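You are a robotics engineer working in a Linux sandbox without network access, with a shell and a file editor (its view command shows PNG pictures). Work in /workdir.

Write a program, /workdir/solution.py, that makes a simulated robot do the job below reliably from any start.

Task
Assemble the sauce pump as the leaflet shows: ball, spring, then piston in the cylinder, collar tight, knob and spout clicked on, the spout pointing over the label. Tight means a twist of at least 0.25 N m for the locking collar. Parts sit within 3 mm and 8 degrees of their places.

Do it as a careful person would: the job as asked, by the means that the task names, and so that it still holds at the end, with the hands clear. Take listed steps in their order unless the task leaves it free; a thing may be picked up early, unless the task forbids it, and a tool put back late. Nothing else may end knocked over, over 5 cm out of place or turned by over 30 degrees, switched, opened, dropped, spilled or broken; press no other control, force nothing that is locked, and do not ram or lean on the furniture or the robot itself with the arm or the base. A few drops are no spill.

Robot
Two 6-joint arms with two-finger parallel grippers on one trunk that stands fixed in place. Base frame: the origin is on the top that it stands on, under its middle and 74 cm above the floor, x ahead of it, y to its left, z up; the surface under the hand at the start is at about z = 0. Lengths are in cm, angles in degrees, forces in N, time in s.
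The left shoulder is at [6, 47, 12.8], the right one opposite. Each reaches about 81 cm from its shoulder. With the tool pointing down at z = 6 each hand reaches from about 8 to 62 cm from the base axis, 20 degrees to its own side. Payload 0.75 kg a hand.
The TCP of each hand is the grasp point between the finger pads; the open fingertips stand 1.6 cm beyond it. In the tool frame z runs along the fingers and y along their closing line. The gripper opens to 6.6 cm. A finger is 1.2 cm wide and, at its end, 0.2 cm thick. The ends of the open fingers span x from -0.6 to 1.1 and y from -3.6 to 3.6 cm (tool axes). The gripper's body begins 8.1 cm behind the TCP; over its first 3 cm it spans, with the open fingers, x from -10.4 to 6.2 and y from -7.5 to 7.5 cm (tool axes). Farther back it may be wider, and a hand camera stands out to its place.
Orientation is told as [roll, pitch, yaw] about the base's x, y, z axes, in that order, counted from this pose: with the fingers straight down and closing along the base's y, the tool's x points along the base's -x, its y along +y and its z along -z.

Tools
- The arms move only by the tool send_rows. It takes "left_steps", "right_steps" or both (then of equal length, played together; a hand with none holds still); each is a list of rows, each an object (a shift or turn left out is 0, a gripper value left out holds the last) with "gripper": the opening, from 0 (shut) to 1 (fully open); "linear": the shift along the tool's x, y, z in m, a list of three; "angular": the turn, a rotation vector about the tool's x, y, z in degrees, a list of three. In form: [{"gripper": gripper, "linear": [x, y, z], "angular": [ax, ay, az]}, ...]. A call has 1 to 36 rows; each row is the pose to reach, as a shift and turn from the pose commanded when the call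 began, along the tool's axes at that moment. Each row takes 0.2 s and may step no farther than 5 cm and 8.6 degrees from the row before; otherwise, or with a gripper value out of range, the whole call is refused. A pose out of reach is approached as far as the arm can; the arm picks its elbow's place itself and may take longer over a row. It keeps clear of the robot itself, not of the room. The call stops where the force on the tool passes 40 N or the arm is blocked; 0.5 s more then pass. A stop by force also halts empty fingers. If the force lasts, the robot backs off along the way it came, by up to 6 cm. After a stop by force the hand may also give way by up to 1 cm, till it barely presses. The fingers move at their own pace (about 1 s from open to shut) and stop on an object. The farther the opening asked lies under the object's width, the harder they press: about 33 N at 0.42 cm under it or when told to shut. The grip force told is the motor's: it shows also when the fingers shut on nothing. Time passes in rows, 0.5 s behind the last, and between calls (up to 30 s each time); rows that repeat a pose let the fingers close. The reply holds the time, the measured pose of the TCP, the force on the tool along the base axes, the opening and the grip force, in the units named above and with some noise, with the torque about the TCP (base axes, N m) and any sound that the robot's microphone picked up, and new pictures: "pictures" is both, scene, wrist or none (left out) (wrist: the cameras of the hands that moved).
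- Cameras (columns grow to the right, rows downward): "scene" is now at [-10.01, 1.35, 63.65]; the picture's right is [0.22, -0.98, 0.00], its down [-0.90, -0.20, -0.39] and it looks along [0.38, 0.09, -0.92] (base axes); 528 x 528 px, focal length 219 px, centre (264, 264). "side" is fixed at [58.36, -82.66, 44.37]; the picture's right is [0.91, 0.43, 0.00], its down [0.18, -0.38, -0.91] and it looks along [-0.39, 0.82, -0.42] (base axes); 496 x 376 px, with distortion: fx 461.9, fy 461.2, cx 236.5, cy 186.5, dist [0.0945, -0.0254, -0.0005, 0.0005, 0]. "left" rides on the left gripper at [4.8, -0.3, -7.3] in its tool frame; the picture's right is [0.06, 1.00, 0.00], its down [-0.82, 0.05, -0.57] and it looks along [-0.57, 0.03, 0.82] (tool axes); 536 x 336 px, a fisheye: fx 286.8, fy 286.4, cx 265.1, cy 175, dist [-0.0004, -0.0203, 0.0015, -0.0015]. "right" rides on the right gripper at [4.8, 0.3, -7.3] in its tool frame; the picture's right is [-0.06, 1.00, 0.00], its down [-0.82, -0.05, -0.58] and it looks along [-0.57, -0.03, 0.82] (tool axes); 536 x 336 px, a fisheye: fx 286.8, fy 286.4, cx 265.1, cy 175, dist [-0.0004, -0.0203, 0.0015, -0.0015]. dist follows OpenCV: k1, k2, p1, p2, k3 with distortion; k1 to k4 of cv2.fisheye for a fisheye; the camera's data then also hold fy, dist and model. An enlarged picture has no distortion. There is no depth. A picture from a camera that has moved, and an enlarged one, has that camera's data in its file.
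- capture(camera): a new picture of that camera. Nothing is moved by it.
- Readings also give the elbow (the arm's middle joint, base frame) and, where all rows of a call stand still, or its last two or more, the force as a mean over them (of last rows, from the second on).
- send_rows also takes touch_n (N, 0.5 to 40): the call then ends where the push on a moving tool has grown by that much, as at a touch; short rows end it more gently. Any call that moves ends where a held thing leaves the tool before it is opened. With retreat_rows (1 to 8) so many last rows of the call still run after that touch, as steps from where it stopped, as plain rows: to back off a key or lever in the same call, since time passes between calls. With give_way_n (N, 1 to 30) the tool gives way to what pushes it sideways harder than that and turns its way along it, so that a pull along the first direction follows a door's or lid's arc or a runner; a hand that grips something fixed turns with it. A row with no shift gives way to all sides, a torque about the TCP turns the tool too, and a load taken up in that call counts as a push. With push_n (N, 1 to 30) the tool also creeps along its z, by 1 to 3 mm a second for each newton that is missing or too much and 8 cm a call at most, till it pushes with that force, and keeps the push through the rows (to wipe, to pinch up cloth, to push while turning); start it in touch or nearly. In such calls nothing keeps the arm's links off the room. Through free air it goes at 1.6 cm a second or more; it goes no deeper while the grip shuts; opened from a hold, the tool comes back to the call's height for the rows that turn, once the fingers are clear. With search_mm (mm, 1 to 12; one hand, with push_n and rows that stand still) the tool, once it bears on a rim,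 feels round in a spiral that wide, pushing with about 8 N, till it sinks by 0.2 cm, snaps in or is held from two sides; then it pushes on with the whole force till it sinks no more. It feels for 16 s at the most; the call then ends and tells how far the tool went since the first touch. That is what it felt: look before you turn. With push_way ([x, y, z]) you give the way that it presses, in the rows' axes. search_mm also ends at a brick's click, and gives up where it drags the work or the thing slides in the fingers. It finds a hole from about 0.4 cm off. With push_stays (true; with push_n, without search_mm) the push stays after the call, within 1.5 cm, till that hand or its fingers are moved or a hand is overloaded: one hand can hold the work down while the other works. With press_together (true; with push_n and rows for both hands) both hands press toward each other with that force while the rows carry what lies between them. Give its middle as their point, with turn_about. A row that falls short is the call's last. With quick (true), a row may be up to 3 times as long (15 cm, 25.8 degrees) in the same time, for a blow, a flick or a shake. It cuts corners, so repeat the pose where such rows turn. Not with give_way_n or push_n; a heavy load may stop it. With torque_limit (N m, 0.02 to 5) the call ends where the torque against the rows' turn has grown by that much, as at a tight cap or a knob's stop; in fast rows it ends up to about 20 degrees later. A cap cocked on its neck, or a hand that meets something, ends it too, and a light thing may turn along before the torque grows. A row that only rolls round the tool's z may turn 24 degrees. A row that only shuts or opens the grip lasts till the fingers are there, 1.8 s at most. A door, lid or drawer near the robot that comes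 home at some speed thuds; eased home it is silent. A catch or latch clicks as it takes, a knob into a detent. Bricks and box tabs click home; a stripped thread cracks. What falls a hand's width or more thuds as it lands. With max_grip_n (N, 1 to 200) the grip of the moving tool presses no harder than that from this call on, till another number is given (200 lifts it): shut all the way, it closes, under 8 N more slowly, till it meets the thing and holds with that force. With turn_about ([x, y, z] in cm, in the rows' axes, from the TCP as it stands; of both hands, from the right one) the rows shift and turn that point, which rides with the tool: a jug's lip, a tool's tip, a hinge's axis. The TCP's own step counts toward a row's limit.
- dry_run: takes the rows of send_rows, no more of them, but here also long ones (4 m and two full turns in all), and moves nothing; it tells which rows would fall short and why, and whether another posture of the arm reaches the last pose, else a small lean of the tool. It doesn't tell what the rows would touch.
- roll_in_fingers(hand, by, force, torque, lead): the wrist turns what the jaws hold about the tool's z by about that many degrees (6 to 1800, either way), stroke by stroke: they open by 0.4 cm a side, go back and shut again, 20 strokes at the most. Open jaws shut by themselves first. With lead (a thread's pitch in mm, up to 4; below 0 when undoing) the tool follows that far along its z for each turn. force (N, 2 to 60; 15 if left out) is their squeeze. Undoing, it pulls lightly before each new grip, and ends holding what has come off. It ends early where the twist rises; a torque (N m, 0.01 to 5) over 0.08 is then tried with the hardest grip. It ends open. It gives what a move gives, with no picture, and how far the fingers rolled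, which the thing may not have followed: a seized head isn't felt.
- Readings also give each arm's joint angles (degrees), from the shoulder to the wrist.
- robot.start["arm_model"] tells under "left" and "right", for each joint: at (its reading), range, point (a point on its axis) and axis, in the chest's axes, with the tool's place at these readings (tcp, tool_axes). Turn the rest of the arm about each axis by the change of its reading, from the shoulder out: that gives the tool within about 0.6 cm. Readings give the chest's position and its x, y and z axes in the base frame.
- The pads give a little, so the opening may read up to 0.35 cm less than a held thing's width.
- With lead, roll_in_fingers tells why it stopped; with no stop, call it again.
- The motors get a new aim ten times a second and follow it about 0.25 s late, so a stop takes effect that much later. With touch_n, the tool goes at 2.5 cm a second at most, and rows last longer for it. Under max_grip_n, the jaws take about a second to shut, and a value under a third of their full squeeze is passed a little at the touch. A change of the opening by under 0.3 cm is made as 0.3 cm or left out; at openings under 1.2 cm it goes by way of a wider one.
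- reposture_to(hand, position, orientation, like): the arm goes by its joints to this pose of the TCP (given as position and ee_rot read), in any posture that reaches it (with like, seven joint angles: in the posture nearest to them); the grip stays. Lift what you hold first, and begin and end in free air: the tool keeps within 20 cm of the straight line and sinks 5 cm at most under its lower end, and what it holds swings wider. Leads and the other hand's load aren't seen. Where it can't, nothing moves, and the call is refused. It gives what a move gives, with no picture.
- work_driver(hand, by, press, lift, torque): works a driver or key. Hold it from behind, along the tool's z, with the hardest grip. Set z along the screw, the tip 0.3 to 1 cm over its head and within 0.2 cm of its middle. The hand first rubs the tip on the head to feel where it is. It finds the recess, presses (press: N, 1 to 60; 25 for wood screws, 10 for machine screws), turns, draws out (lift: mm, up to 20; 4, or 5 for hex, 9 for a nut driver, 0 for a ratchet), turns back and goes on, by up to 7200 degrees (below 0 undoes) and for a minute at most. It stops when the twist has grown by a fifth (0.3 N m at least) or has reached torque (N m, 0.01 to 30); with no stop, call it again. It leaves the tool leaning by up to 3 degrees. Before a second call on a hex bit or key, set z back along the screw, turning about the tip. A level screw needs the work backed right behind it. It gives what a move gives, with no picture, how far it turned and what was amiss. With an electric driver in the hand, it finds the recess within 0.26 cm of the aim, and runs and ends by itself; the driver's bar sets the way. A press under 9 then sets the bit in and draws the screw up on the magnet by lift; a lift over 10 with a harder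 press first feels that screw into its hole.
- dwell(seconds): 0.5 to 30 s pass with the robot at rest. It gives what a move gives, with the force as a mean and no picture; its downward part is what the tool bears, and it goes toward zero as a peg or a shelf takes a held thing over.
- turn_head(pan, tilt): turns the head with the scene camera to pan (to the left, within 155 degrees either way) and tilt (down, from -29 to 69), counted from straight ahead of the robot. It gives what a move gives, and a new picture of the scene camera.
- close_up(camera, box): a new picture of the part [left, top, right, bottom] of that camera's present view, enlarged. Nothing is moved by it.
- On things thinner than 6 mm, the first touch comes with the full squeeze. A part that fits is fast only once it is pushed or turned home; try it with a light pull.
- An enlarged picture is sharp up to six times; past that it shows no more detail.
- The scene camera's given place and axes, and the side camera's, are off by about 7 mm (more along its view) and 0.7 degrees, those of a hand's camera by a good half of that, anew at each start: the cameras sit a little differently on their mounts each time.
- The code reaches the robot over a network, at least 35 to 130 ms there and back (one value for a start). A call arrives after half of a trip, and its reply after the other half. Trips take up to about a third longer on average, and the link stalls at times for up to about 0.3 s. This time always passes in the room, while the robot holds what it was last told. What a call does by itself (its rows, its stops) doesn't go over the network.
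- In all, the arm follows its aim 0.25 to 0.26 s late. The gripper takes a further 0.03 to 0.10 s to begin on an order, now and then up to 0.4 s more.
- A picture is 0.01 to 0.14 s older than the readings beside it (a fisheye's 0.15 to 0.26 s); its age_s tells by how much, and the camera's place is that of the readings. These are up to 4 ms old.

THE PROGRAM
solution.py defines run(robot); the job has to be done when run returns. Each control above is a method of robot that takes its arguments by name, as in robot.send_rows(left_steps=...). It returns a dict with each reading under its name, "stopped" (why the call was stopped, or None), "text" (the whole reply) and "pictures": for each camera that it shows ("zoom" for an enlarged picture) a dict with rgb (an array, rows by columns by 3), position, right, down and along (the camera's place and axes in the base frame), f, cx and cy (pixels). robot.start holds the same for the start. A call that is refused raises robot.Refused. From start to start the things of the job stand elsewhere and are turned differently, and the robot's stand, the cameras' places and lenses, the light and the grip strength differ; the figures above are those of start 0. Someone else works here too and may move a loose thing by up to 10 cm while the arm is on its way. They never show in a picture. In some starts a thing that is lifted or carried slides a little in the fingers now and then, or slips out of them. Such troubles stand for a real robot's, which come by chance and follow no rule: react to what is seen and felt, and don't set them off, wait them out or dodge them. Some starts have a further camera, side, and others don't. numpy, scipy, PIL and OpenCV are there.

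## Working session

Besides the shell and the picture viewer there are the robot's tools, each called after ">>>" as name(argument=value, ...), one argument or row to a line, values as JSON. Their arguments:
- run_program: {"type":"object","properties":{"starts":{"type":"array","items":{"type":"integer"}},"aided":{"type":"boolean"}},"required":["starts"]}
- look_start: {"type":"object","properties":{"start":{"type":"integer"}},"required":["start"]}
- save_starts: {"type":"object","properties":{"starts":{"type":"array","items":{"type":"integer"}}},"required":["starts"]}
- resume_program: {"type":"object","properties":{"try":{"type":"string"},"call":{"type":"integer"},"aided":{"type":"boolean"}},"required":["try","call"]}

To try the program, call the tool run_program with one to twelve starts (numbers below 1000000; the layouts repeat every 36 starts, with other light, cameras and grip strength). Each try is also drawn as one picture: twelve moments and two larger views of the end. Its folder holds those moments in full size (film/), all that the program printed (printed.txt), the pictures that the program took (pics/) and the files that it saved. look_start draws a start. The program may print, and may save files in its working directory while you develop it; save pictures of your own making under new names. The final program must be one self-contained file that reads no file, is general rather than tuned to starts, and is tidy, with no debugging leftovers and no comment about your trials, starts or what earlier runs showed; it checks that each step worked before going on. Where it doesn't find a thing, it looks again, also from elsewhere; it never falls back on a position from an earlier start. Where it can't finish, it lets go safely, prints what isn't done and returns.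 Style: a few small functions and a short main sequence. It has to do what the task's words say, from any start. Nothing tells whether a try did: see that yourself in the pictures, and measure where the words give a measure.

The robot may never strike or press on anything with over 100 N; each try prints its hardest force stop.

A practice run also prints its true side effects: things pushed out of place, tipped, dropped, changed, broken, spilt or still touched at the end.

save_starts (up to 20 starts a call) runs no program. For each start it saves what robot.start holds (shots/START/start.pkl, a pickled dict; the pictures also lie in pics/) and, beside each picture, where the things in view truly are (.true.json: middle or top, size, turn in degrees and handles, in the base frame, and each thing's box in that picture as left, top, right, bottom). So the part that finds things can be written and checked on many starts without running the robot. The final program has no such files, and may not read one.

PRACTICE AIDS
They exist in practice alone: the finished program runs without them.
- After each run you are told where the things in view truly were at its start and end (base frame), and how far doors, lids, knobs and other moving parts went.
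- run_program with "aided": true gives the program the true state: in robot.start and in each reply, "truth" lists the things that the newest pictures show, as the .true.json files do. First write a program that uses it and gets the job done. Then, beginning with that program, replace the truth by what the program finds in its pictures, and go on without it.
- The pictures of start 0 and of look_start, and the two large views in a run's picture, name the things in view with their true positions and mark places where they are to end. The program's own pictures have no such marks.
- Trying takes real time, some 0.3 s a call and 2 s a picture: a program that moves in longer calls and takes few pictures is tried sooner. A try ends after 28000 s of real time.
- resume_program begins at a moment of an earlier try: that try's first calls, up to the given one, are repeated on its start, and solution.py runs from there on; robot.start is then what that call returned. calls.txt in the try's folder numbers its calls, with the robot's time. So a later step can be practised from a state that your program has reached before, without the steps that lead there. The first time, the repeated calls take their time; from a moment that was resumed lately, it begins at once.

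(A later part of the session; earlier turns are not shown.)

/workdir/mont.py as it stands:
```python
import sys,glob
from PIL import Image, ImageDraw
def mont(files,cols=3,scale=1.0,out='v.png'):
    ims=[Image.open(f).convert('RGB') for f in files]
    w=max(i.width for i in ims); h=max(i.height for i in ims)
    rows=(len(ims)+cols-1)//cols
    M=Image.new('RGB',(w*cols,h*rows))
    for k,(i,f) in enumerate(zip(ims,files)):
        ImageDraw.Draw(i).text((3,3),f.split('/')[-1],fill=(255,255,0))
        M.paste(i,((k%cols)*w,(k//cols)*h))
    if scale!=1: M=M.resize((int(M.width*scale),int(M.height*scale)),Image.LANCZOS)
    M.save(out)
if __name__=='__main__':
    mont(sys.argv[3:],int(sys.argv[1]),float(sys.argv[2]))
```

```bash
cd /workdir && for r in 020 025 026; do grep -E "sink|move |travel" runs/${r}_start7/moves.txt | sed -E 's/miss\[[^]]*\]//; s/ +/ /g' | cut -c1-150 | head -32; done
```

```text
 #1 r travel rows14 z25.55 F[0.4, 0.6, -6.4] tau[-0.13 2.82 1.7 ] ask[-4.1 -1.58 -2.24] got[-4.14 -1.52 -2.28] w3.37
 #2 r travel rows11 z28.01 F[0.7, 1.3, -6.2] tau[-0.17 2.83 1.57] ask[-3.17 -1.3 -1.72] got[-3.51 -1.53 -1.57] w3.37
 #4 r travel rows14 z28.11 F[12.7, 12.4, 8.8] tau[-0.45 -0.53 -4.87] ask[-19.92 -8.41 10.05] got[-20.68 -8.97 10.43] w3.37
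 #5 r travel rows14 z27.84 F[13.7, 5.6, 8.0] tau[-0.37 -0.41 -4.45] ask[-19.17 -7.85 9.66] got[-19.64 -7.65 9.24] w3.37
 #6 r travel rows14 z27.00 F[12.8, 1.0, 7.3] tau[-0.1 -0.34 -4.2 ] ask[-19.45 -8.61 10.48] got[-20.46 -8.51 10.42] w3.37
 #7 r travel rows14 z25.91 F[11.2, -2.7, 6.2] tau[ 0.18 -0.28 -4. ] ask[-18.92 -8.51 10.1 ] got[-19.48 -8.63 9.89] w3.37
 #8 r travel rows5 z25.18 F[9.9, -3.7, 6.9] tau[ 0.19 -0.24 -3.77] ask[-6.55 -2.88 3.8 ] got[-7.01 -2.84 3.72] w3.37
 #9 l travel rows14 z26.33 F[-10.5, -0.7, -6.5] tau[-0.09 0.85 4.14] ask[-19.02 8.29 -8.78] got[-18.75 9.1 -8.88] w5.81
 #10 l travel rows14 z27.43 F[-11.4, 2.3, -7.0] tau[-0.59 1.05 4.39] ask[-19.28 7.48 -8.67] got[-19.11 7.7 -9. ] w5.81
 #11 l travel rows14 z27.57 F[-10.2, 7.2, -6.4] tau[-0.45 1.08 4.32] ask[-19.19 8.08 -8.46] got[-19.26 8.22 -8.52] w5.81
 #12 l travel rows14 z27.59 F[-8.2, 12.2, -9.3] tau[-0.33 1.92 5.02] ask[-18.95 8.14 -8.71] got[-18.88 8.15 -8.92] w5.81
 #13 l travel rows7 z27.33 F[-7.2, 14.8, -7.8] tau[-0.96 1.75 5.18] ask[-9.57 4.14 -4.18] got[-9.52 4.73 -5.18] w5.81
 #2 r move rows6 z20.81 F[-5.6, -18.9, -9.4] tau[0.03 2.4 5.61] ask[ 0.02 0.03 -15.37] got[ -0.07 0.49 -14.88] w6.58
 #3 r travel rows14 z24.31 F[8.2, 20.5, 9.5] tau[-0.43 -1.33 -5.68] ask[-7.86 -6.29 2.63] got[-7.63 -5.39 2.47] w6.58
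 #4 r travel rows9 z28.09 F[7.7, 15.0, 7.3] tau[-0.75 -0.35 -4.05] ask[-5.27 -4.94 1.85] got[-5.53 -5.07 1.8 ] w6.58
 #6 r travel rows14 z29.02 F[12.8, 11.2, 7.5] tau[-0.79 -0.31 -4.6 ] ask[-19.82 -8.08 10.13] got[-20.72 -7.95 9.82] w6.58
 #7 r travel rows14 z28.38 F[13.7, 6.1, 7.8] tau[-0.24 -0.21 -4.37] ask[-18.92 -8.21 10.45] got[-19.53 -8.36 10.76] w6.58
 #8 r travel rows14 z27.60 F[12.6, 0.9, 8.3] tau[-0.04 -0.44 -4.25] ask[-19.2 -7.93 9.82] got[-19.91 -7.86 9.53] w6.58
 #9 r travel rows14 z26.11 F[10.5, -2.6, 7.1] tau[ 0.15 -0.16 -3.71] ask[-19.11 -8.15 10.42] got[-20.1 -8.36 10.43] w6.58
 #10 r travel rows5 z25.34 F[9.4, -3.6, 6.9] tau[ 0.16 -0.27 -3.66] ask[-6.09 -2.68 3.61] got[-6.16 -2.59 3.57] w6.58
 #11 l travel rows14 z25.90 F[-10.8, -0.8, -5.7] tau[-0.12 0.51 3.88] ask[-18.92 8.34 -8.99] got[-18.93 9.31 -8.89] w6.6
 #12 l travel rows14 z27.41 F[-8.7, 3.5, -6.5] tau[0.11 1.27 3.91] ask[-18.91 7.36 -9.08] got[-18.91 7.29 -9.4 ] w6.6
 #13 l travel rows14 z27.51 F[-10.6, 8.0, -7.6] tau[-0.31 1.46 4.83] ask[-18.91 8.41 -8.67] got[-18.92 8.64 -8.89] w6.6
 #14 l travel rows14 z27.74 F[-8.8, 11.9, -8.2] tau[-0.73 1.52 4.7 ] ask[-18.91 8.11 -8.76] got[-18.96 9.08 -10.52] w6.6
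 #15 l travel rows7 z27.29 F[-7.8, 14.0, -7.4] tau[-1.33 1.6 5.04] ask[-9.41 3.2 -2.74] got[-9.38 2.66 -1.81] w6.6
 #17 l travel rows14 z16.04 F[7.7, -16.2, 2.8] tau[-0.66 -0.34 -5. ] ask[ 1.04 -2.99 21.05] got[ 0.87 -2.16 20.58] w6.6
 #18 l travel rows14 z8.86 F[7.7, -14.1, -0.7] tau[-1.2 0. -4.68] ask[ 1.2 -3.82 21.51] got[ 1.18 -3.73 21.19] w6.6
 #19 l travel rows1 z8.29 F[6.0, -12.5, -1.5] tau[-1.3 0.29 -3.83] ask[ 0.1 -0.31 1.83] got[ 0.24 -0.67 2.35] w6.6
 #22 l travel rows14 z13.03 F[-0.5, 0.4, -7.8] tau[-0.05 2.45 2.17] ask[22.64 -8.01 -1.38] got[22.64 -7.9 -1.09] w6.0
 #23 l travel rows14 z18.00 F[0.7, -0.4, -8.7] tau[-0.15 2.53 2.13] ask[22.64 -8.13 -1.67] got[22.99 -7.92 -1.88] w6.0
 #24 l travel rows14 z22.42 F[1.2, -0.3, -7.9] tau[-0.19 1.94 1.8 ] ask[22.29 -8.22 -1.17] got[23.33 -8.13 -1.08] w6.0
 #25 l travel rows9 z25.30 F[1.9, -0.5, -7.8] tau[-0.28 1.75 1.71] ask[13.52 -5.25 -0.98] got[13.96 -5.24 -1.08] w6.0
 #26 r travel rows1 z25.33 F[2.4, -1.3, -1.2] tau[ 0. 0.4 -0.35] ask[ 0.07 -0.09 0.03] got[-0.07 -0.59 0.5 ] w6.58
 #28 l travel rows14 z21.29 F[-1.6, 0.2, 3.4] tau[ 0.14 -0.8 -0.33] ask[-20.86 9.62 0.22] got[-21.03 9.29 -0.34] w6.0
 #29 l travel rows14 z15.70 F[1.0, 0.6, 5.4] tau[ 0.34 -1.52 -1.49] ask[-20.69 9.94 0.77] got[-20.54 10.17 0.77] w6.0
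 #30 l travel rows14 z10.29 F[1.6, -0.6, 5.2] tau[ 0.23 -1.75 -1.71] ask[-21. 9.38 0.23] got[-21.05 9.32 0.5 ] w6.0
 #31 l travel rows5 z8.06 F[-8.0, 8.7, 0.0] tau[1.16 0.91 4.24] ask[-7.4 3.5 -0.19] got[-7.33 3.79 -0.14] w6.0
 #34 l move rows2 z5.64 F[1.6, -1.8, 5.5] tau[-0.07 -2.17 -2.09] ask[1.45 3.45 0.98] got[1.13 3.27 0.58] w6.0
 #35 l move rows1 z5.22 F[0.5, -3.0, 5.8] tau[-0.76 -2.28 -2.16] ask[0.32 0.18 0.4 ] got[0.22 0.2 0.59] w6.0
 #37 l move rows1 z4.26 F[1.5, -2.8, 5.6] tau[-0.46 -2.25 -2.27] ask[0.69 1.48 0.09] got[0.65 1.35 0.09] w6.0
 #38 l move rows1 z3.43 F[1.2, -1.9, 5.5] tau[-0.25 -2.24 -2.02] ask[0.4 1.15 0.15] got[0.56 1.09 0.18] w6.0
 #39 l sink rows1 z2.91 F[-6.4, 3.8, 2.5] tau[0.03 0. 2.32] ask[ 0.19 0.68 -0.14] got[ 0.34 0.81 -0.07] w6.0
 #40 l sink rows1 z2.69 F[2.7, -2.7, 5.4] tau[-0.18 -2.35 -2.55] ask[-0.15 0.31 0.16] got[0.03 0.32 0.17] w6.0
 #42 l move rows3 z5.81 F[-0.9, 0.8, -9.3] tau[-0.07 3.7 2.76] ask[ 0. -4.22 -2.68] got[-0.03 -3.3 -2.41] w3.88
 #2 l move rows6 z21.46 F[-1.5, 1.3, -7.0] tau[-0.45 2.94 2.39] ask[ 3. -5.02 -6.75] got[ 3.17 -2.63 -6.4 ] w6.04
 #3 l move rows2 z23.70 F[1.4, 0.2, -5.3] tau[0.6 2.75 1.92] ask[-0.17 -2.39 -0.35] got[-0.2 -2.55 -0.21] w6.04
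 #4 l travel rows14 z25.25 F[12.0, -11.0, 4.3] tau[ 0.81 -0.16 -4.53] ask[22.72 -9.1 8.76] got[23.4 -9.21 8.58] w6.04
 #5 l travel rows14 z25.80 F[13.0, -5.4, 4.9] tau[ 0.2 -0.29 -4.35] ask[22.04 -8.98 8.95] got[22.8 -9.53 9.2 ] w6.04
 #6 l travel rows14 z25.79 F[12.1, -0.2, 5.5] tau[-0.08 -0.26 -3.98] ask[21.97 -8.55 8.51] got[22.44 -8.41 8.1 ] w6.04
 #7 l travel rows14 z25.08 F[9.9, 3.3, 4.8] tau[-0.36 -0.21 -3.58] ask[22.26 -9.24 9.17] got[23.3 -9.51 9.51] w6.04
 #8 r travel rows14 z20.08 F[0.8, 0.3, 6.5] tau[ 0.11 -1.2 -1.72] ask[14.81 1.72 9.05] got[14.63 2.43 8.69] w6.58
 #9 r travel rows14 z15.14 F[0.7, -0.5, 5.9] tau[-0.13 -1.04 -1.46] ask[14.99 1.02 9.41] got[15.14 1.25 9.44] w6.58
 #10 r travel rows14 z10.90 F[1.2, 0.0, 5.5] tau[-0.04 -0.8 -1.31] ask[14.65 1.5 9.03] got[14.65 1.58 8.66] w6.58
 #11 r travel rows4 z7.54 F[-0.4, 0.6, 5.0] tau[ 0.17 -0.79 -0.66] ask[1.05 9.04 1.02] got[1.27 8.68 1.12] w6.58
 #14 r move rows3 z4.66 F[2.3, 0.8, 5.8] tau[-0.04 -1. -1.63] ask[3.36 0.2 6.24] got[2.96 0.46 5.77] w3.59
 #15 r move rows1 z4.50 F[9.1, 5.5, -4.0] tau[-0.41 -0.1 -3.39] ask[ 0.39 -0.26 0.46] got[ 0.43 -0.15 0.67] w3.59
 #17 r move rows1 z3.59 F[2.4, 0.1, 6.0] tau[-0.26 -0.97 -1.51] ask[0.84 1.13 1.16] got[0.34 1.02 1.02] w3.59
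 #18 r move rows1 z2.82 F[2.6, -0.6, 6.4] tau[-0.33 -1.03 -1.47] ask[1.13 0.99 1.14] got[1.09 1.42 0.78] w3.59
 #19 r sink rows1 z2.40 F[10.3, 3.3, -3.4] tau[-0.77 -0.29 -3.65] ask[ 0.69 -0.17 1.1 ] got[0.73 0.12 1.11] w3.59
 #20 r sink rows1 z2.24 F[3.1, 1.6, 6.0] tau[-0.09 -1.1 -1.99] ask[-0.04 0.32 0.19] got[ 0.1 -0.11 0.3 ] w3.59
 #21 r sink rows1 z2.03 F[1.9, 0.8, 7.3] tau[-0.05 -1.18 -1.57] ask[-0.14 0.74 -0.02] got[-0.02 0.44 0.06] w3.59
 #23 r move rows3 z5.77 F[-0.5, 0.3, -9.4] tau[-0.02 1.31 1.44] ask[-0. -7.15 -3.08] got[-0.04 -7.11 -2.55] w1.77
 #24 r travel rows14 z12.58 F[-8.2, -4.7, -5.1] tau[0.67 0.77 3.92] ask[ 2. -11.07 -6.52] got[ 2.59 -11.03 -6.54] w1.77
 #25 r travel rows14 z14.66 F[-9.0, -5.5, -3.2] tau[1.05 0.36 3.58] ask[ 2.91 12.1 -11.38] got[ 2.65 12. -11.15] w1.77
 #26 r travel rows14 z16.23 F[-9.4, -7.4, -3.6] tau[1.28 0.44 3.76] ask[ 3.76 12.23 -11.63] got[ 3.76 12.41 -12.08] w1.77
 #27 r travel rows14 z16.73 F[-10.3, -8.8, -1.7] tau[ 1.84 -0.12 3.43] ask[ 3.5 11.96 -10.96] got[ 3.55 12. -11.13] w1.77
 #28 r travel rows14 z16.48 F[-11.5, -10.5, -0.9] tau[ 2.56 -0.36 3.29] ask[ 3.45 12.09 -11.23] got[ 3.31 12.13 -11.28] w1.77
 #29 r travel rows3 z16.32 F[-12.0, -10.5, -0.4] tau[ 2.88 -0.5 3.19] ask[ 0.89 2.56 -2.39] got[ 0.86 2.67 -2.46] w1.77
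 #31 r move rows2 z16.31 F[-11.6, -10.6, -0.6] tau[ 2.61 -0.41 2.96] ask[ 0.21 4.07 -6.49] got[ 0.07 4.01 -6.47] w1.77
 #32 r move rows1 z15.77 F[-2.9, -3.2, 2.2] tau[ 0.63 -1.03 0.39] ask[0.14 0.46 0.31] got[ 0.21 0.57 -0. ] w1.77
 #33 r sink rows1 z15.37 F[2.7, 1.6, 4.4] tau[-0.64 -1.59 -1.33] ask[-0.07 0.27 0.6 ] got[-0. 0.16 0.28] w1.77
 #34 r sink rows1 z15.11 F[2.5, 2.8, 3.6] tau[-0.27 -1.28 -1.33] ask[-0.06 0.28 0.44] got[-0.01 0.19 0.32] w1.77
 #35 r sink rows1 z14.80 F[2.5, 1.8, 4.9] tau[-0.44 -1.85 -1.46] ask[-0.05 0.23 0.21] got[-0.01 0.23 0.37] w1.77
 #37 r move rows1 z14.17 F[-14.1, -10.1, -0.5] tau[ 3.66 -0.11 3.48] ask[ 0.04 0.79 -0.84] got[-0.1 0.89 -0.4 ] w1.77
 #38 r sink rows1 z13.43 F[-9.5, -9.3, 1.6] tau[ 2.35 -0.58 2.59] ask[0.13 0.77 0.08] got[ 0.17 0.86 -0.35] w1.77
 #39 r sink rows1 z13.22 F[-0.3, -1.8, 7.0] tau[ 0.04 -2.72 -0.86] ask[-0.03 0.24 0.61] got[ 0.07 0.29 -0.09] w1.77
```

```bash
cd /workdir && for r in 021 022 023 025 026 028; do grep -E "push|left |heard|truth" runs/${r}_start7/printed.txt | sed -E 's/ +/ /g' | cut -c1-260 | head -22; echo; done
```

```text
== collar left tilt 20.000000000314866 -0.34 [-54.08 27.58 101.31 -25.13 46.76 85.48] 0.17548587000000015
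left 4.135139085714371 46
 truth {'piston': ([18.6, -2.4, 13.9], 121.0, 0), 'collar': ([18.9, -2.1, 17.0], -179.0, 0)}

 push 3 3 [-0.14 -0.24 -0.04 -0.75 0.24 0.05] z 17.89 F [6.2, -14.5, 14.9] [5.33, -10.47, 11.36] [ 1.09 -6.47 -7.72] 1.2 None
 truth {'lid': ([20.3, -3.3, 10.8], 61.0, 0), 'piston': ([18.6, -2.5, 13.9], 121.0, 2), 'collar': ([18.8, -2.4, 16.9], -179.0, 1)}
 push 3 3 [-0.04 0.05 -0. 0.13 0.13 -0.07] z 17.89 F [0.4, 1.2, 2.5] [1.92, -3.81, 7.09] [ 0.48 -1.66 -0.97] 1.2 None
 truth {'lid': ([20.3, -3.3, 10.8], 61.0, 0), 'piston': ([18.6, -2.5, 13.9], 121.0, 2), 'collar': ([18.7, -2.3, 16.9], -179.0, 1)}
 push 3 3 [ 0. -0.06 -0.03 -0.41 0.02 0.01] z 17.86 F [6.5, -14.2, 15.6] [3.91, -8.6, 10.5] [ 1.33 -6.82 -7.93] 1.2 None
 truth {'lid': ([20.3, -3.3, 10.8], 61.0, 0), 'piston': ([18.6, -2.6, 13.9], 121.0, 3), 'collar': ([18.7, -2.4, 16.9], -179.0, 1)}
 push 3 3 [-0.09 0.08 0.03 0.2 0.06 -0.07] z 17.89 F [-1.5, 4.9, 3.3] [2.26, -4.27, 8.61] [ 0.03 -2.34 -0.48] 1.2 None
 truth {'lid': ([20.3, -3.3, 10.8], 61.0, 0), 'piston': ([18.5, -2.5, 13.9], 121.0, 3), 'collar': ([18.6, -2.3, 16.9], -179.0, 1)}
 push 3 3 [ 0.02 -0.1 -0.06 -0.34 -0.19 0.15] z 17.83 F [6.3, -14.8, 16.8] [2.63, -5.79, 9.93] [ 1.16 -7.37 -8.4 ] 1.2 None
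 truth {'lid': ([20.3, -3.3, 10.8], 61.0, 0), 'piston': ([18.6, -2.6, 13.9], 121.0, 3), 'collar': ([18.7, -2.4, 16.9], -179.0, 2)}
 push 3 3 [-0.01 0.07 0.03 0.27 0.12 -0.21] z 17.86 F [-2.4, 4.0, 4.1] [1.47, -2.74, 8.71] [-0.57 -2.73 -0.85] 1.1 None
 truth {'lid': ([20.3, -3.3, 10.8], 61.0, 0), 'piston': ([18.5, -2.5, 13.9], 121.0, 3), 'collar': ([18.6, -2.3, 16.9], -179.0, 1)}
 push 3 3 [ 0.03 -0.08 -0.01 -0.4 -0.11 0.25] z 17.85 F [6.0, -15.2, 16.1] [3.13, -6.61, 10.78] [ 0.94 -7.05 -8.28] 1.2 None
 truth {'lid': ([20.3, -3.3, 10.8], 61.0, 0), 'piston': ([18.5, -2.6, 13.9], 121.0, 3), 'collar': ([18.7, -2.5, 16.9], -179.0, 2)}
 ! 8 send_rows {'stopped': 'stopped in row 3 (left hand): it sank and bears again, or is held from two sides; the commanded pose is now the measured one', 'the left tool went since the first touch': [-0.18, 0.15, -2.02]}
 push 3 3 [-0.17 0.1 -2.03 -0.19 0.04 -0.08] z 15.81 F [2.8, -6.6, 4.3] [1.05, -2.83, 8.37] [ 0.47 -1.66 -2.69] 8.8 stopped in row 3 (left hand): it sank and bears again, or is held from two sides; the commanded pose is now the measured one
 truth {'lid': ([20.3, -3.3, 10.9], 61.0, 0), 'piston': ([18.6, -2.4, 13.9], 120.0, 2), 'collar': ([18.5, -2.3, 14.9], -179.0, 2)}

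 ! 1 send_rows {'the left tool went since the first touch': [0.45, 0.08, -0.15]}
 push 3 3 [ 0.52 0.09 -1.48 -1.08 0.56 0.92] z 14.23 F [-12.9, 22.1, 5.9] [2.63, -3.96, 7.62] [-3.28 -3.52 3.86] 18.6 None
 truth {'lid': ([20.6, -3.1, 10.9], 61.0, 0), 'piston': ([19.0, -2.1, 13.9], 125.0, 0), 'collar': ([19.0, -2.2, 13.6], -179.0, 0)}
 ! 2 send_rows {'the left tool went since the first touch': [0.06, 0.05, -0.07]}
 push 3 3 [ 0.08 0.06 -0.06 0.1 0.4 -4.28] z 14.17 F [-12.5, 18.2, 2.2] [-5.74, 4.69, 8.56] [-3.56 -1.75 3.97] 17.2 None
 truth {'lid': ([20.6, -3.0, 10.9], 61.0, 0), 'piston': ([19.0, -2.1, 13.9], 125.0, 0), 'collar': ([19.1, -2.2, 13.6], 177.0, 0)}
 ! 3 send_rows {'the left tool went since the first touch': [-0.24, 0.48, -0.07]}
 push 3 3 [-0.24 0.44 -0.1 0.93 -1.09 -2.94] z 14.07 F [-1.0, -5.1, 9.4] [-4.27, 2.62, 8.3] [-1.18 -4.55 -3.9 ] 17.4 None
 truth {'lid': ([20.4, -2.6, 10.9], 60.0, 0), 'piston': ([18.8, -1.6, 13.9], 124.0, 0), 'collar': ([18.9, -1.7, 13.6], 174.0, 0)}
 truth {'lid': ([20.4, -2.7, 10.9], 60.0, 0), 'piston': ([18.8, -1.7, 13.9], 124.0, 0), 'collar': ([18.8, -1.8, 13.6], 174.0, 0)}
 truth {'stand': ([20.4, -3.0, 4.3], 60.0, 0), 'jar': ([20.4, -2.8, 5.7], -120.0, 0), 'lid': ([20.5, -2.8, 10.9], 60.0, 0), 'piston': ([18.9, -1.8, 13.9], 124.0, 0), 'collar': ([18.9, -1.9, 13.5], 24.0, 0)}
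 truth {'stand': ([20.4, -3.0, 4.3], 60.0, 0), 'jar': ([20.5, -2.9, 5.7], -121.0, 0), 'lid': ([20.6, -2.9, 10.9], 60.0, 0), 'piston': ([19.0, -1.9, 13.9], 123.0, 0), 'collar': ([19.1, -2.0, 13.5], 23.0, 0)}

== knob left tilt 20.000000000314866 -0.34 [-54.87 27.25 101.16 26.14 44.72 -74.96] 0.1779584999999999
== knob left tilt 20.000000000314866 -0.34 [-41.85 29.59 97.46 25.77 46.64 -76.14] 0.1528372899999999
left 0.984206582551419 62
 truth {'piston': ([18.8, -2.0, 13.9], 121.0, 1), 'knob': ([19.0, -1.9, 19.1], 59.0, 1)}
 push 3 8 [-0.12 -0.11 0.06 -0.53 -0.09 0.14] z 20.36 F [4.5, -14.0, 8.1] [6.7, -16.06, 8.99] [ 0.28 -2.63 -5.14] 2.5 None
 truth {'piston': ([18.8, -2.0, 13.9], 121.0, 1), 'knob': ([18.9, -1.9, 19.1], 59.0, 1)}
 ! 65 send_rows {'stopped': 'stopped in row 3 (left hand): it sank and bears again, or is held from two sides; the commanded pose is now the measured one', 'the left tool went since the first touch': [0.07, -0.45, -0.9]}
 push 3 3 [ 0.02 -0.48 -0.91 -1.82 0.27 0.05] z 19.45 F [0.5, 0.2, 4.9] [1.13, -3.57, 7.71] [ 0.24 -2.36 -1.57] 9.2 stopped in row 3 (left hand): it sank and bears again, or is held from two sides; the commanded pose is now the measured one
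 truth {'piston': ([19.0, -2.2, 13.9], 127.0, 3), 'knob': ([19.0, -2.4, 18.2], 59.0, 2)}
 push 8 8 [-0.04 0.01 -0.03 -0.78 0.07 0.27] z 19.42 F [3.3, -8.8, 13.5] [4.16, -9.15, 13.16] [ 0.43 -5.69 -6.01] 2.2 None
 truth {'piston': ([19.0, -2.2, 13.9], 127.0, 3), 'knob': ([18.9, -2.4, 18.2], 59.0, 3)}
 push 12 8 [-0.04 -0.01 -0.02 -0.79 -0.14 0.05] z 19.39 F [2.6, -5.4, 17.7] [3.7, -8.08, 16.42] [ 0.55 -7.99 -6.8 ] 2.2 None
 truth {'piston': ([19.0, -2.2, 13.9], 127.0, 3), 'knob': ([18.9, -2.4, 18.2], 59.0, 3)}
 ! 68 send_rows {'heard': 'snap'}
 push 16 8 [-0.08 -0.04 -0.14 -0.87 -0.08 0.16] z 19.25 F [2.8, -5.4, 21.8] [2.88, -6.12, 20.73] [ 0.61 -10.05 -8.3 ] 2.1 None
 truth {'piston': ([19.0, -2.2, 13.8], 128.0, 3), 'knob': ([18.8, -2.4, 18.1], 60.0, 5)}
 push 20 8 [-0.02 -0.03 -0.02 -0.82 -0. 0.12] z 19.23 F [1.4, -3.9, 26.7] [2.73, -4.44, 25.23] [ 0.14 -12.7 -9.76] 2.2 None
 truth {'piston': ([19.0, -2.3, 13.8], 128.0, 3), 'knob': ([18.8, -2.5, 18.1], 60.0, 5)}
 push 25 8 [ 0.08 -0.03 -0.05 -1.02 -0.31 0.1 ] z 19.17 F [3.4, -2.6, 32.5] [2.7, -4.34, 30.5] [ 1.4 -15.84 -11.99] 2.2 None
 truth {'piston': ([19.0, -2.3, 13.8], 128.0, 3), 'knob': ([18.9, -2.6, 18.1], 60.0, 4)}

left 0.07674824520750789 41
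 truth {'lid': ([20.5, -3.1, 10.9], 57.0, 0), 'spout': ([21.9, -7.5, 13.7], -30.0, 4)}
 push 3 8 [ 0.11 0.02 -0.03 0.42 -0.05 0.17] z 12.39 F [-2.5, -1.8, 6.9] [-2.38, -0.57, 6.72] [ 0.74 -2.76 -0.58] 2.7 None
 truth {'lid': ([20.5, -3.1, 10.8], 57.0, 0), 'spout': ([21.9, -7.5, 13.5], -30.0, 4)}
 push 3 3 [ 0.09 0.02 -0.05 0.28 0.85 -0.5 ] z 12.34 F [-6.0, -0.4, 5.6] [0.25, 1.4, 7.79] [ 2.08 -2.41 -0.19] 16.7 None
 truth {'lid': ([20.5, -3.1, 10.8], 59.0, 0), 'spout': ([22.1, -7.5, 13.5], -31.0, 2)}
 push 8 8 [ 0.01 -0.02 -0.02 0.47 -0.27 0.29] z 12.32 F [-4.3, -0.7, 11.6] [-4.42, -0.72, 10.47] [ 1.68 -4.66 -1.3 ] 2.2 None
 truth {'lid': ([20.5, -3.1, 10.8], 59.0, 0), 'spout': ([22.1, -7.5, 13.5], -31.0, 2)}
 push 12 8 [ 0.01 0.01 0. 0.34 -0.11 0.06] z 12.32 F [-2.9, -3.5, 15.2] [-2.98, -1.22, 14.39] [ 0.76 -6.08 -1.73] 2.2 None
 truth {'lid': ([20.5, -3.1, 10.8], 59.0, 0), 'spout': ([22.1, -7.5, 13.5], -31.0, 3)}
 push 16 8 [ 0.02 0.03 -0.01 0.26 0.03 0.04] z 12.31 F [-3.5, -2.0, 18.9] [-2.85, -2.61, 17.78] [ 1.16 -7.61 -2.55] 2.2 None
 truth {'lid': ([20.6, -3.1, 10.8], 59.0, 0), 'spout': ([22.1, -7.5, 13.4], -31.0, 3)}
 push 20 8 [ 0.01 0.03 0. 0.46 -0.03 -0.03] z 12.31 F [-1.5, -4.3, 23.8] [-2.98, -3.58, 22.1] [-0. -9.55 -3.36] 2.1 None
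 truth {'lid': ([20.6, -3.1, 10.8], 59.0, 0), 'spout': ([22.1, -7.5, 13.4], -31.0, 3)}

 truth {'lid': ([20.5, -2.8, 10.9], 59.0, 0), 'spout': ([22.2, -7.2, 13.5], -29.0, 0)}
 ! 17 send_rows {'heard': 'pop'}
 truth {'lid': ([20.5, -2.9, 10.8], 61.0, 0), 'spout': ([22.8, -7.4, 13.5], -19.0, 0)}
 truth {'lid': ([20.5, -2.9, 10.8], 61.0, 0), 'spout': ([23.6, -7.6, 13.5], -4.0, 0)}
 truth {'lid': ([20.5, -2.9, 10.8], 61.0, 0), 'spout': ([24.3, -7.5, 13.5], 11.0, 0)}
 truth {'lid': ([20.5, -2.9, 10.8], 61.0, 0), 'spout': ([25.0, -7.3, 13.5], 26.0, 1)}
 truth {'lid': ([20.5, -2.9, 10.8], 61.0, 0), 'spout': ([25.7, -6.9, 13.5], 41.0, 1)}
 truth {'lid': ([20.5, -2.9, 10.8], 61.0, 0), 'spout': ([26.2, -6.2, 13.5], 57.0, 1)}
 ! 23 send_rows {'heard': 'snap'}
 push 3 8 [-0.04 0.02 -0.01 0. -0. 0.2 ] z 16.42 F [-1.1, -2.2, 8.7] [-0.11, -1.25, 8.12] [ 0.02 -4.19 -2.13] 2.2 None
 truth {'lid': ([20.5, -2.9, 10.9], 61.0, 0), 'spout': ([26.1, -6.2, 13.5], 57.0, 1)}
== checkpoint pushed call 23 pics 9 clock 949.1 cpu 1
```

```bash
cd /workdir && grep -E "look|==|left" runs/019_start7/printed.txt | cut -c1-130 | sed -n 24,60p
```

```text
== checkpoint lid call 119 pics 17 clock 192.8 cpu 8
== cylinder right tilt 10.000000000649868 -0.17 [ 65.73  -0.67 114.5    9.    63.03 -69.18] 0.19148893999999927
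 look16 #129 r ok hand[-0.22  0.18  0.15  0.28  0.52 -0.06] 0.3s cylinder:0.80/338[-0.29 -0.06 -0.01] t0/0
 look17 #132 r ok hand[-0.11  0.01 -0.03  0.03 -0.   -0.02] 0.2s cylinder:0.81/343[-0.32 -0.02 -0.01] t0/0
 look18 #141 r ok hand[-0.18 -0.01  0.23  0.07  0.2  -0.06] 0.6s lid:0.80/169[-0.39 -0.14  0.66] t0/0 jar:0.00/0[-0.19 -0.14 -0.01
 look19 #145 r ok hand[-0.13  0.05 -0.09 -0.18  0.05 -0.02] 0.5s cylinder:0.74/349[-0.38 -0.2   0.5 ] t1/1 lid:0.87/114[-0.32 -0.1
left 5.801079057333563 152
 look20 #156 r ok hand[-0.11  0.02  0.05  0.04 -0.03  0.01] 0.3s cylinder:0.72/185[-0.4  -0.12  0.5 ] t0/0 lid:0.80/46[-0.36 -0.16
== checkpoint cylinder call 156 pics 22 clock 249.3 cpu 11
== ball right tilt 10.000000000649868 -0.17 [ 34.79   9.28 120.78   9.79  45.98 -65.64] 0.23248438999999976
 look21 #161 r ok hand[-0.03  0.06 -0.   -0.03 -0.04  0.02] 0.1s ball:0.63/68[-0.28  0.2   0.  ] t0/0
 look22 #163 r ok hand[-0.08  0.02  0.08  0.02 -0.09 -0.04] 0.1s ball:0.71/68[-0.26  0.27 -0.01] t0/0
 look23 #173 r ok hand[-0.11  0.07  0.08  0.11 -0.01 -0.04] 0.4s cylinder:0.69/186[-0.43 -0.05  0.48] t0/0 lid:0.80/44[-0.39 -0.09
 look24 #178 r ok hand[-0.1   0.03 -0.11 -0.09 -0.03 -0.02] 0.4s ball:0.75/65[-0.49  0.02  0.54] t0/4 cylinder:0.63/75[-0.46 -0.04
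left 0.11952895023192944 182
 look25 #188 r ok hand[-0.11  0.05 -0.05  0.07  0.14  0.08] 0.3s cylinder:0.71/185[-0.2  -0.24  0.58] t1/0 lid:0.59/11[-0.19 -0.24
== checkpoint ball call 188 pics 27 clock 295.5 cpu 15
== spring right tilt 10.000000000649868 -0.17 [ 47.79  35.2   81.58 -13.01  63.8   85.26] 0.2248664799999993
 look26 #192 r ok hand[-0.11 -0.06 -0.05 -0.11  0.35  0.05] 0.1s spring:0.39/154[-0.23 -0.24  0.  ] t0/0
 look27 #195 r ok hand[-0.09 -0.04 -0.06 -0.06  0.15  0.02] 0.2s spring:0.37/155[-0.22 -0.26 -0.  ] t0/0
 look28 #207 r ok hand[ 0.04  0.06  0.03  0.12 -0.24 -0.15] 0.4s cylinder:0.71/156[-0.43 -0.14  0.55] t0/0 lid:0.91/107[-0.39 -0.1
 look29 #213 r ok hand[-0.15  0.03 -0.03 -0.04  0.05  0.05] 0.4s spring:0.47/154[-0.47 -0.12  0.62] t0/1 cylinder:0.69/123[-0.38 -
left 0.14051735867363035 221
 look30 #227 r ok hand[-0.05  0.13 -0.05  0.3   0.   -0.06] 0.3s cylinder:0.72/185[-0.2  -0.24  0.59] t0/0 lid:0.51/9[-0.24 -0.24 
== checkpoint spring call 227 pics 32 clock 343.3 cpu 18
== piston right tilt 10.000000000649868 -0.17 [36.35 27.88 87.8  -2.72 55.79  1.23] 0.15761923999999894
 look31 #232 r ok hand[ 0.03 -0.01 -0.31 -0.17 -0.28  0.16] 0.2s piston:0.82/210[-0.05  0.11  0.02] t0/0
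 look32 #235 r ok hand[ 0.02  0.03 -0.15  0.06 -0.01 -0.05] 0.2s piston:0.83/213[-0.08  0.11  0.03] t0/0
 look33 #246 r ok hand[-0.16 -0.14  0.34  0.12  0.03 -0.14] 0.6s cylinder:0.70/147[-0.26 -0.07  0.48] t1/0 lid:0.92/103[-0.27 -0.0
 look34 #250 r ok hand[-0.11 -0.02 -0.13 -0.1  -0.02 -0.03] 0.5s piston:0.74/196[-0.22 -0.14  0.73] t1/1 cylinder:0.69/127[-0.31 -
left 0.6973924178400175 258
 look35 #262 r ok hand[-0.14 -0.02  0.03 -0.18  0.03  0.01] 0.4s piston:0.57/120[-0.1  -0.27 -0.03] t2/0 cylinder:0.72/163[-0.26 -
== checkpoint piston call 262 pics 37 clock 385.9 cpu 22
```

```bash
cd /workdir && python3 mont.py 3 0.75 runs/019_start7/look0{22,24,25,27,29,30}.jpg
```

```text
(no output)
```

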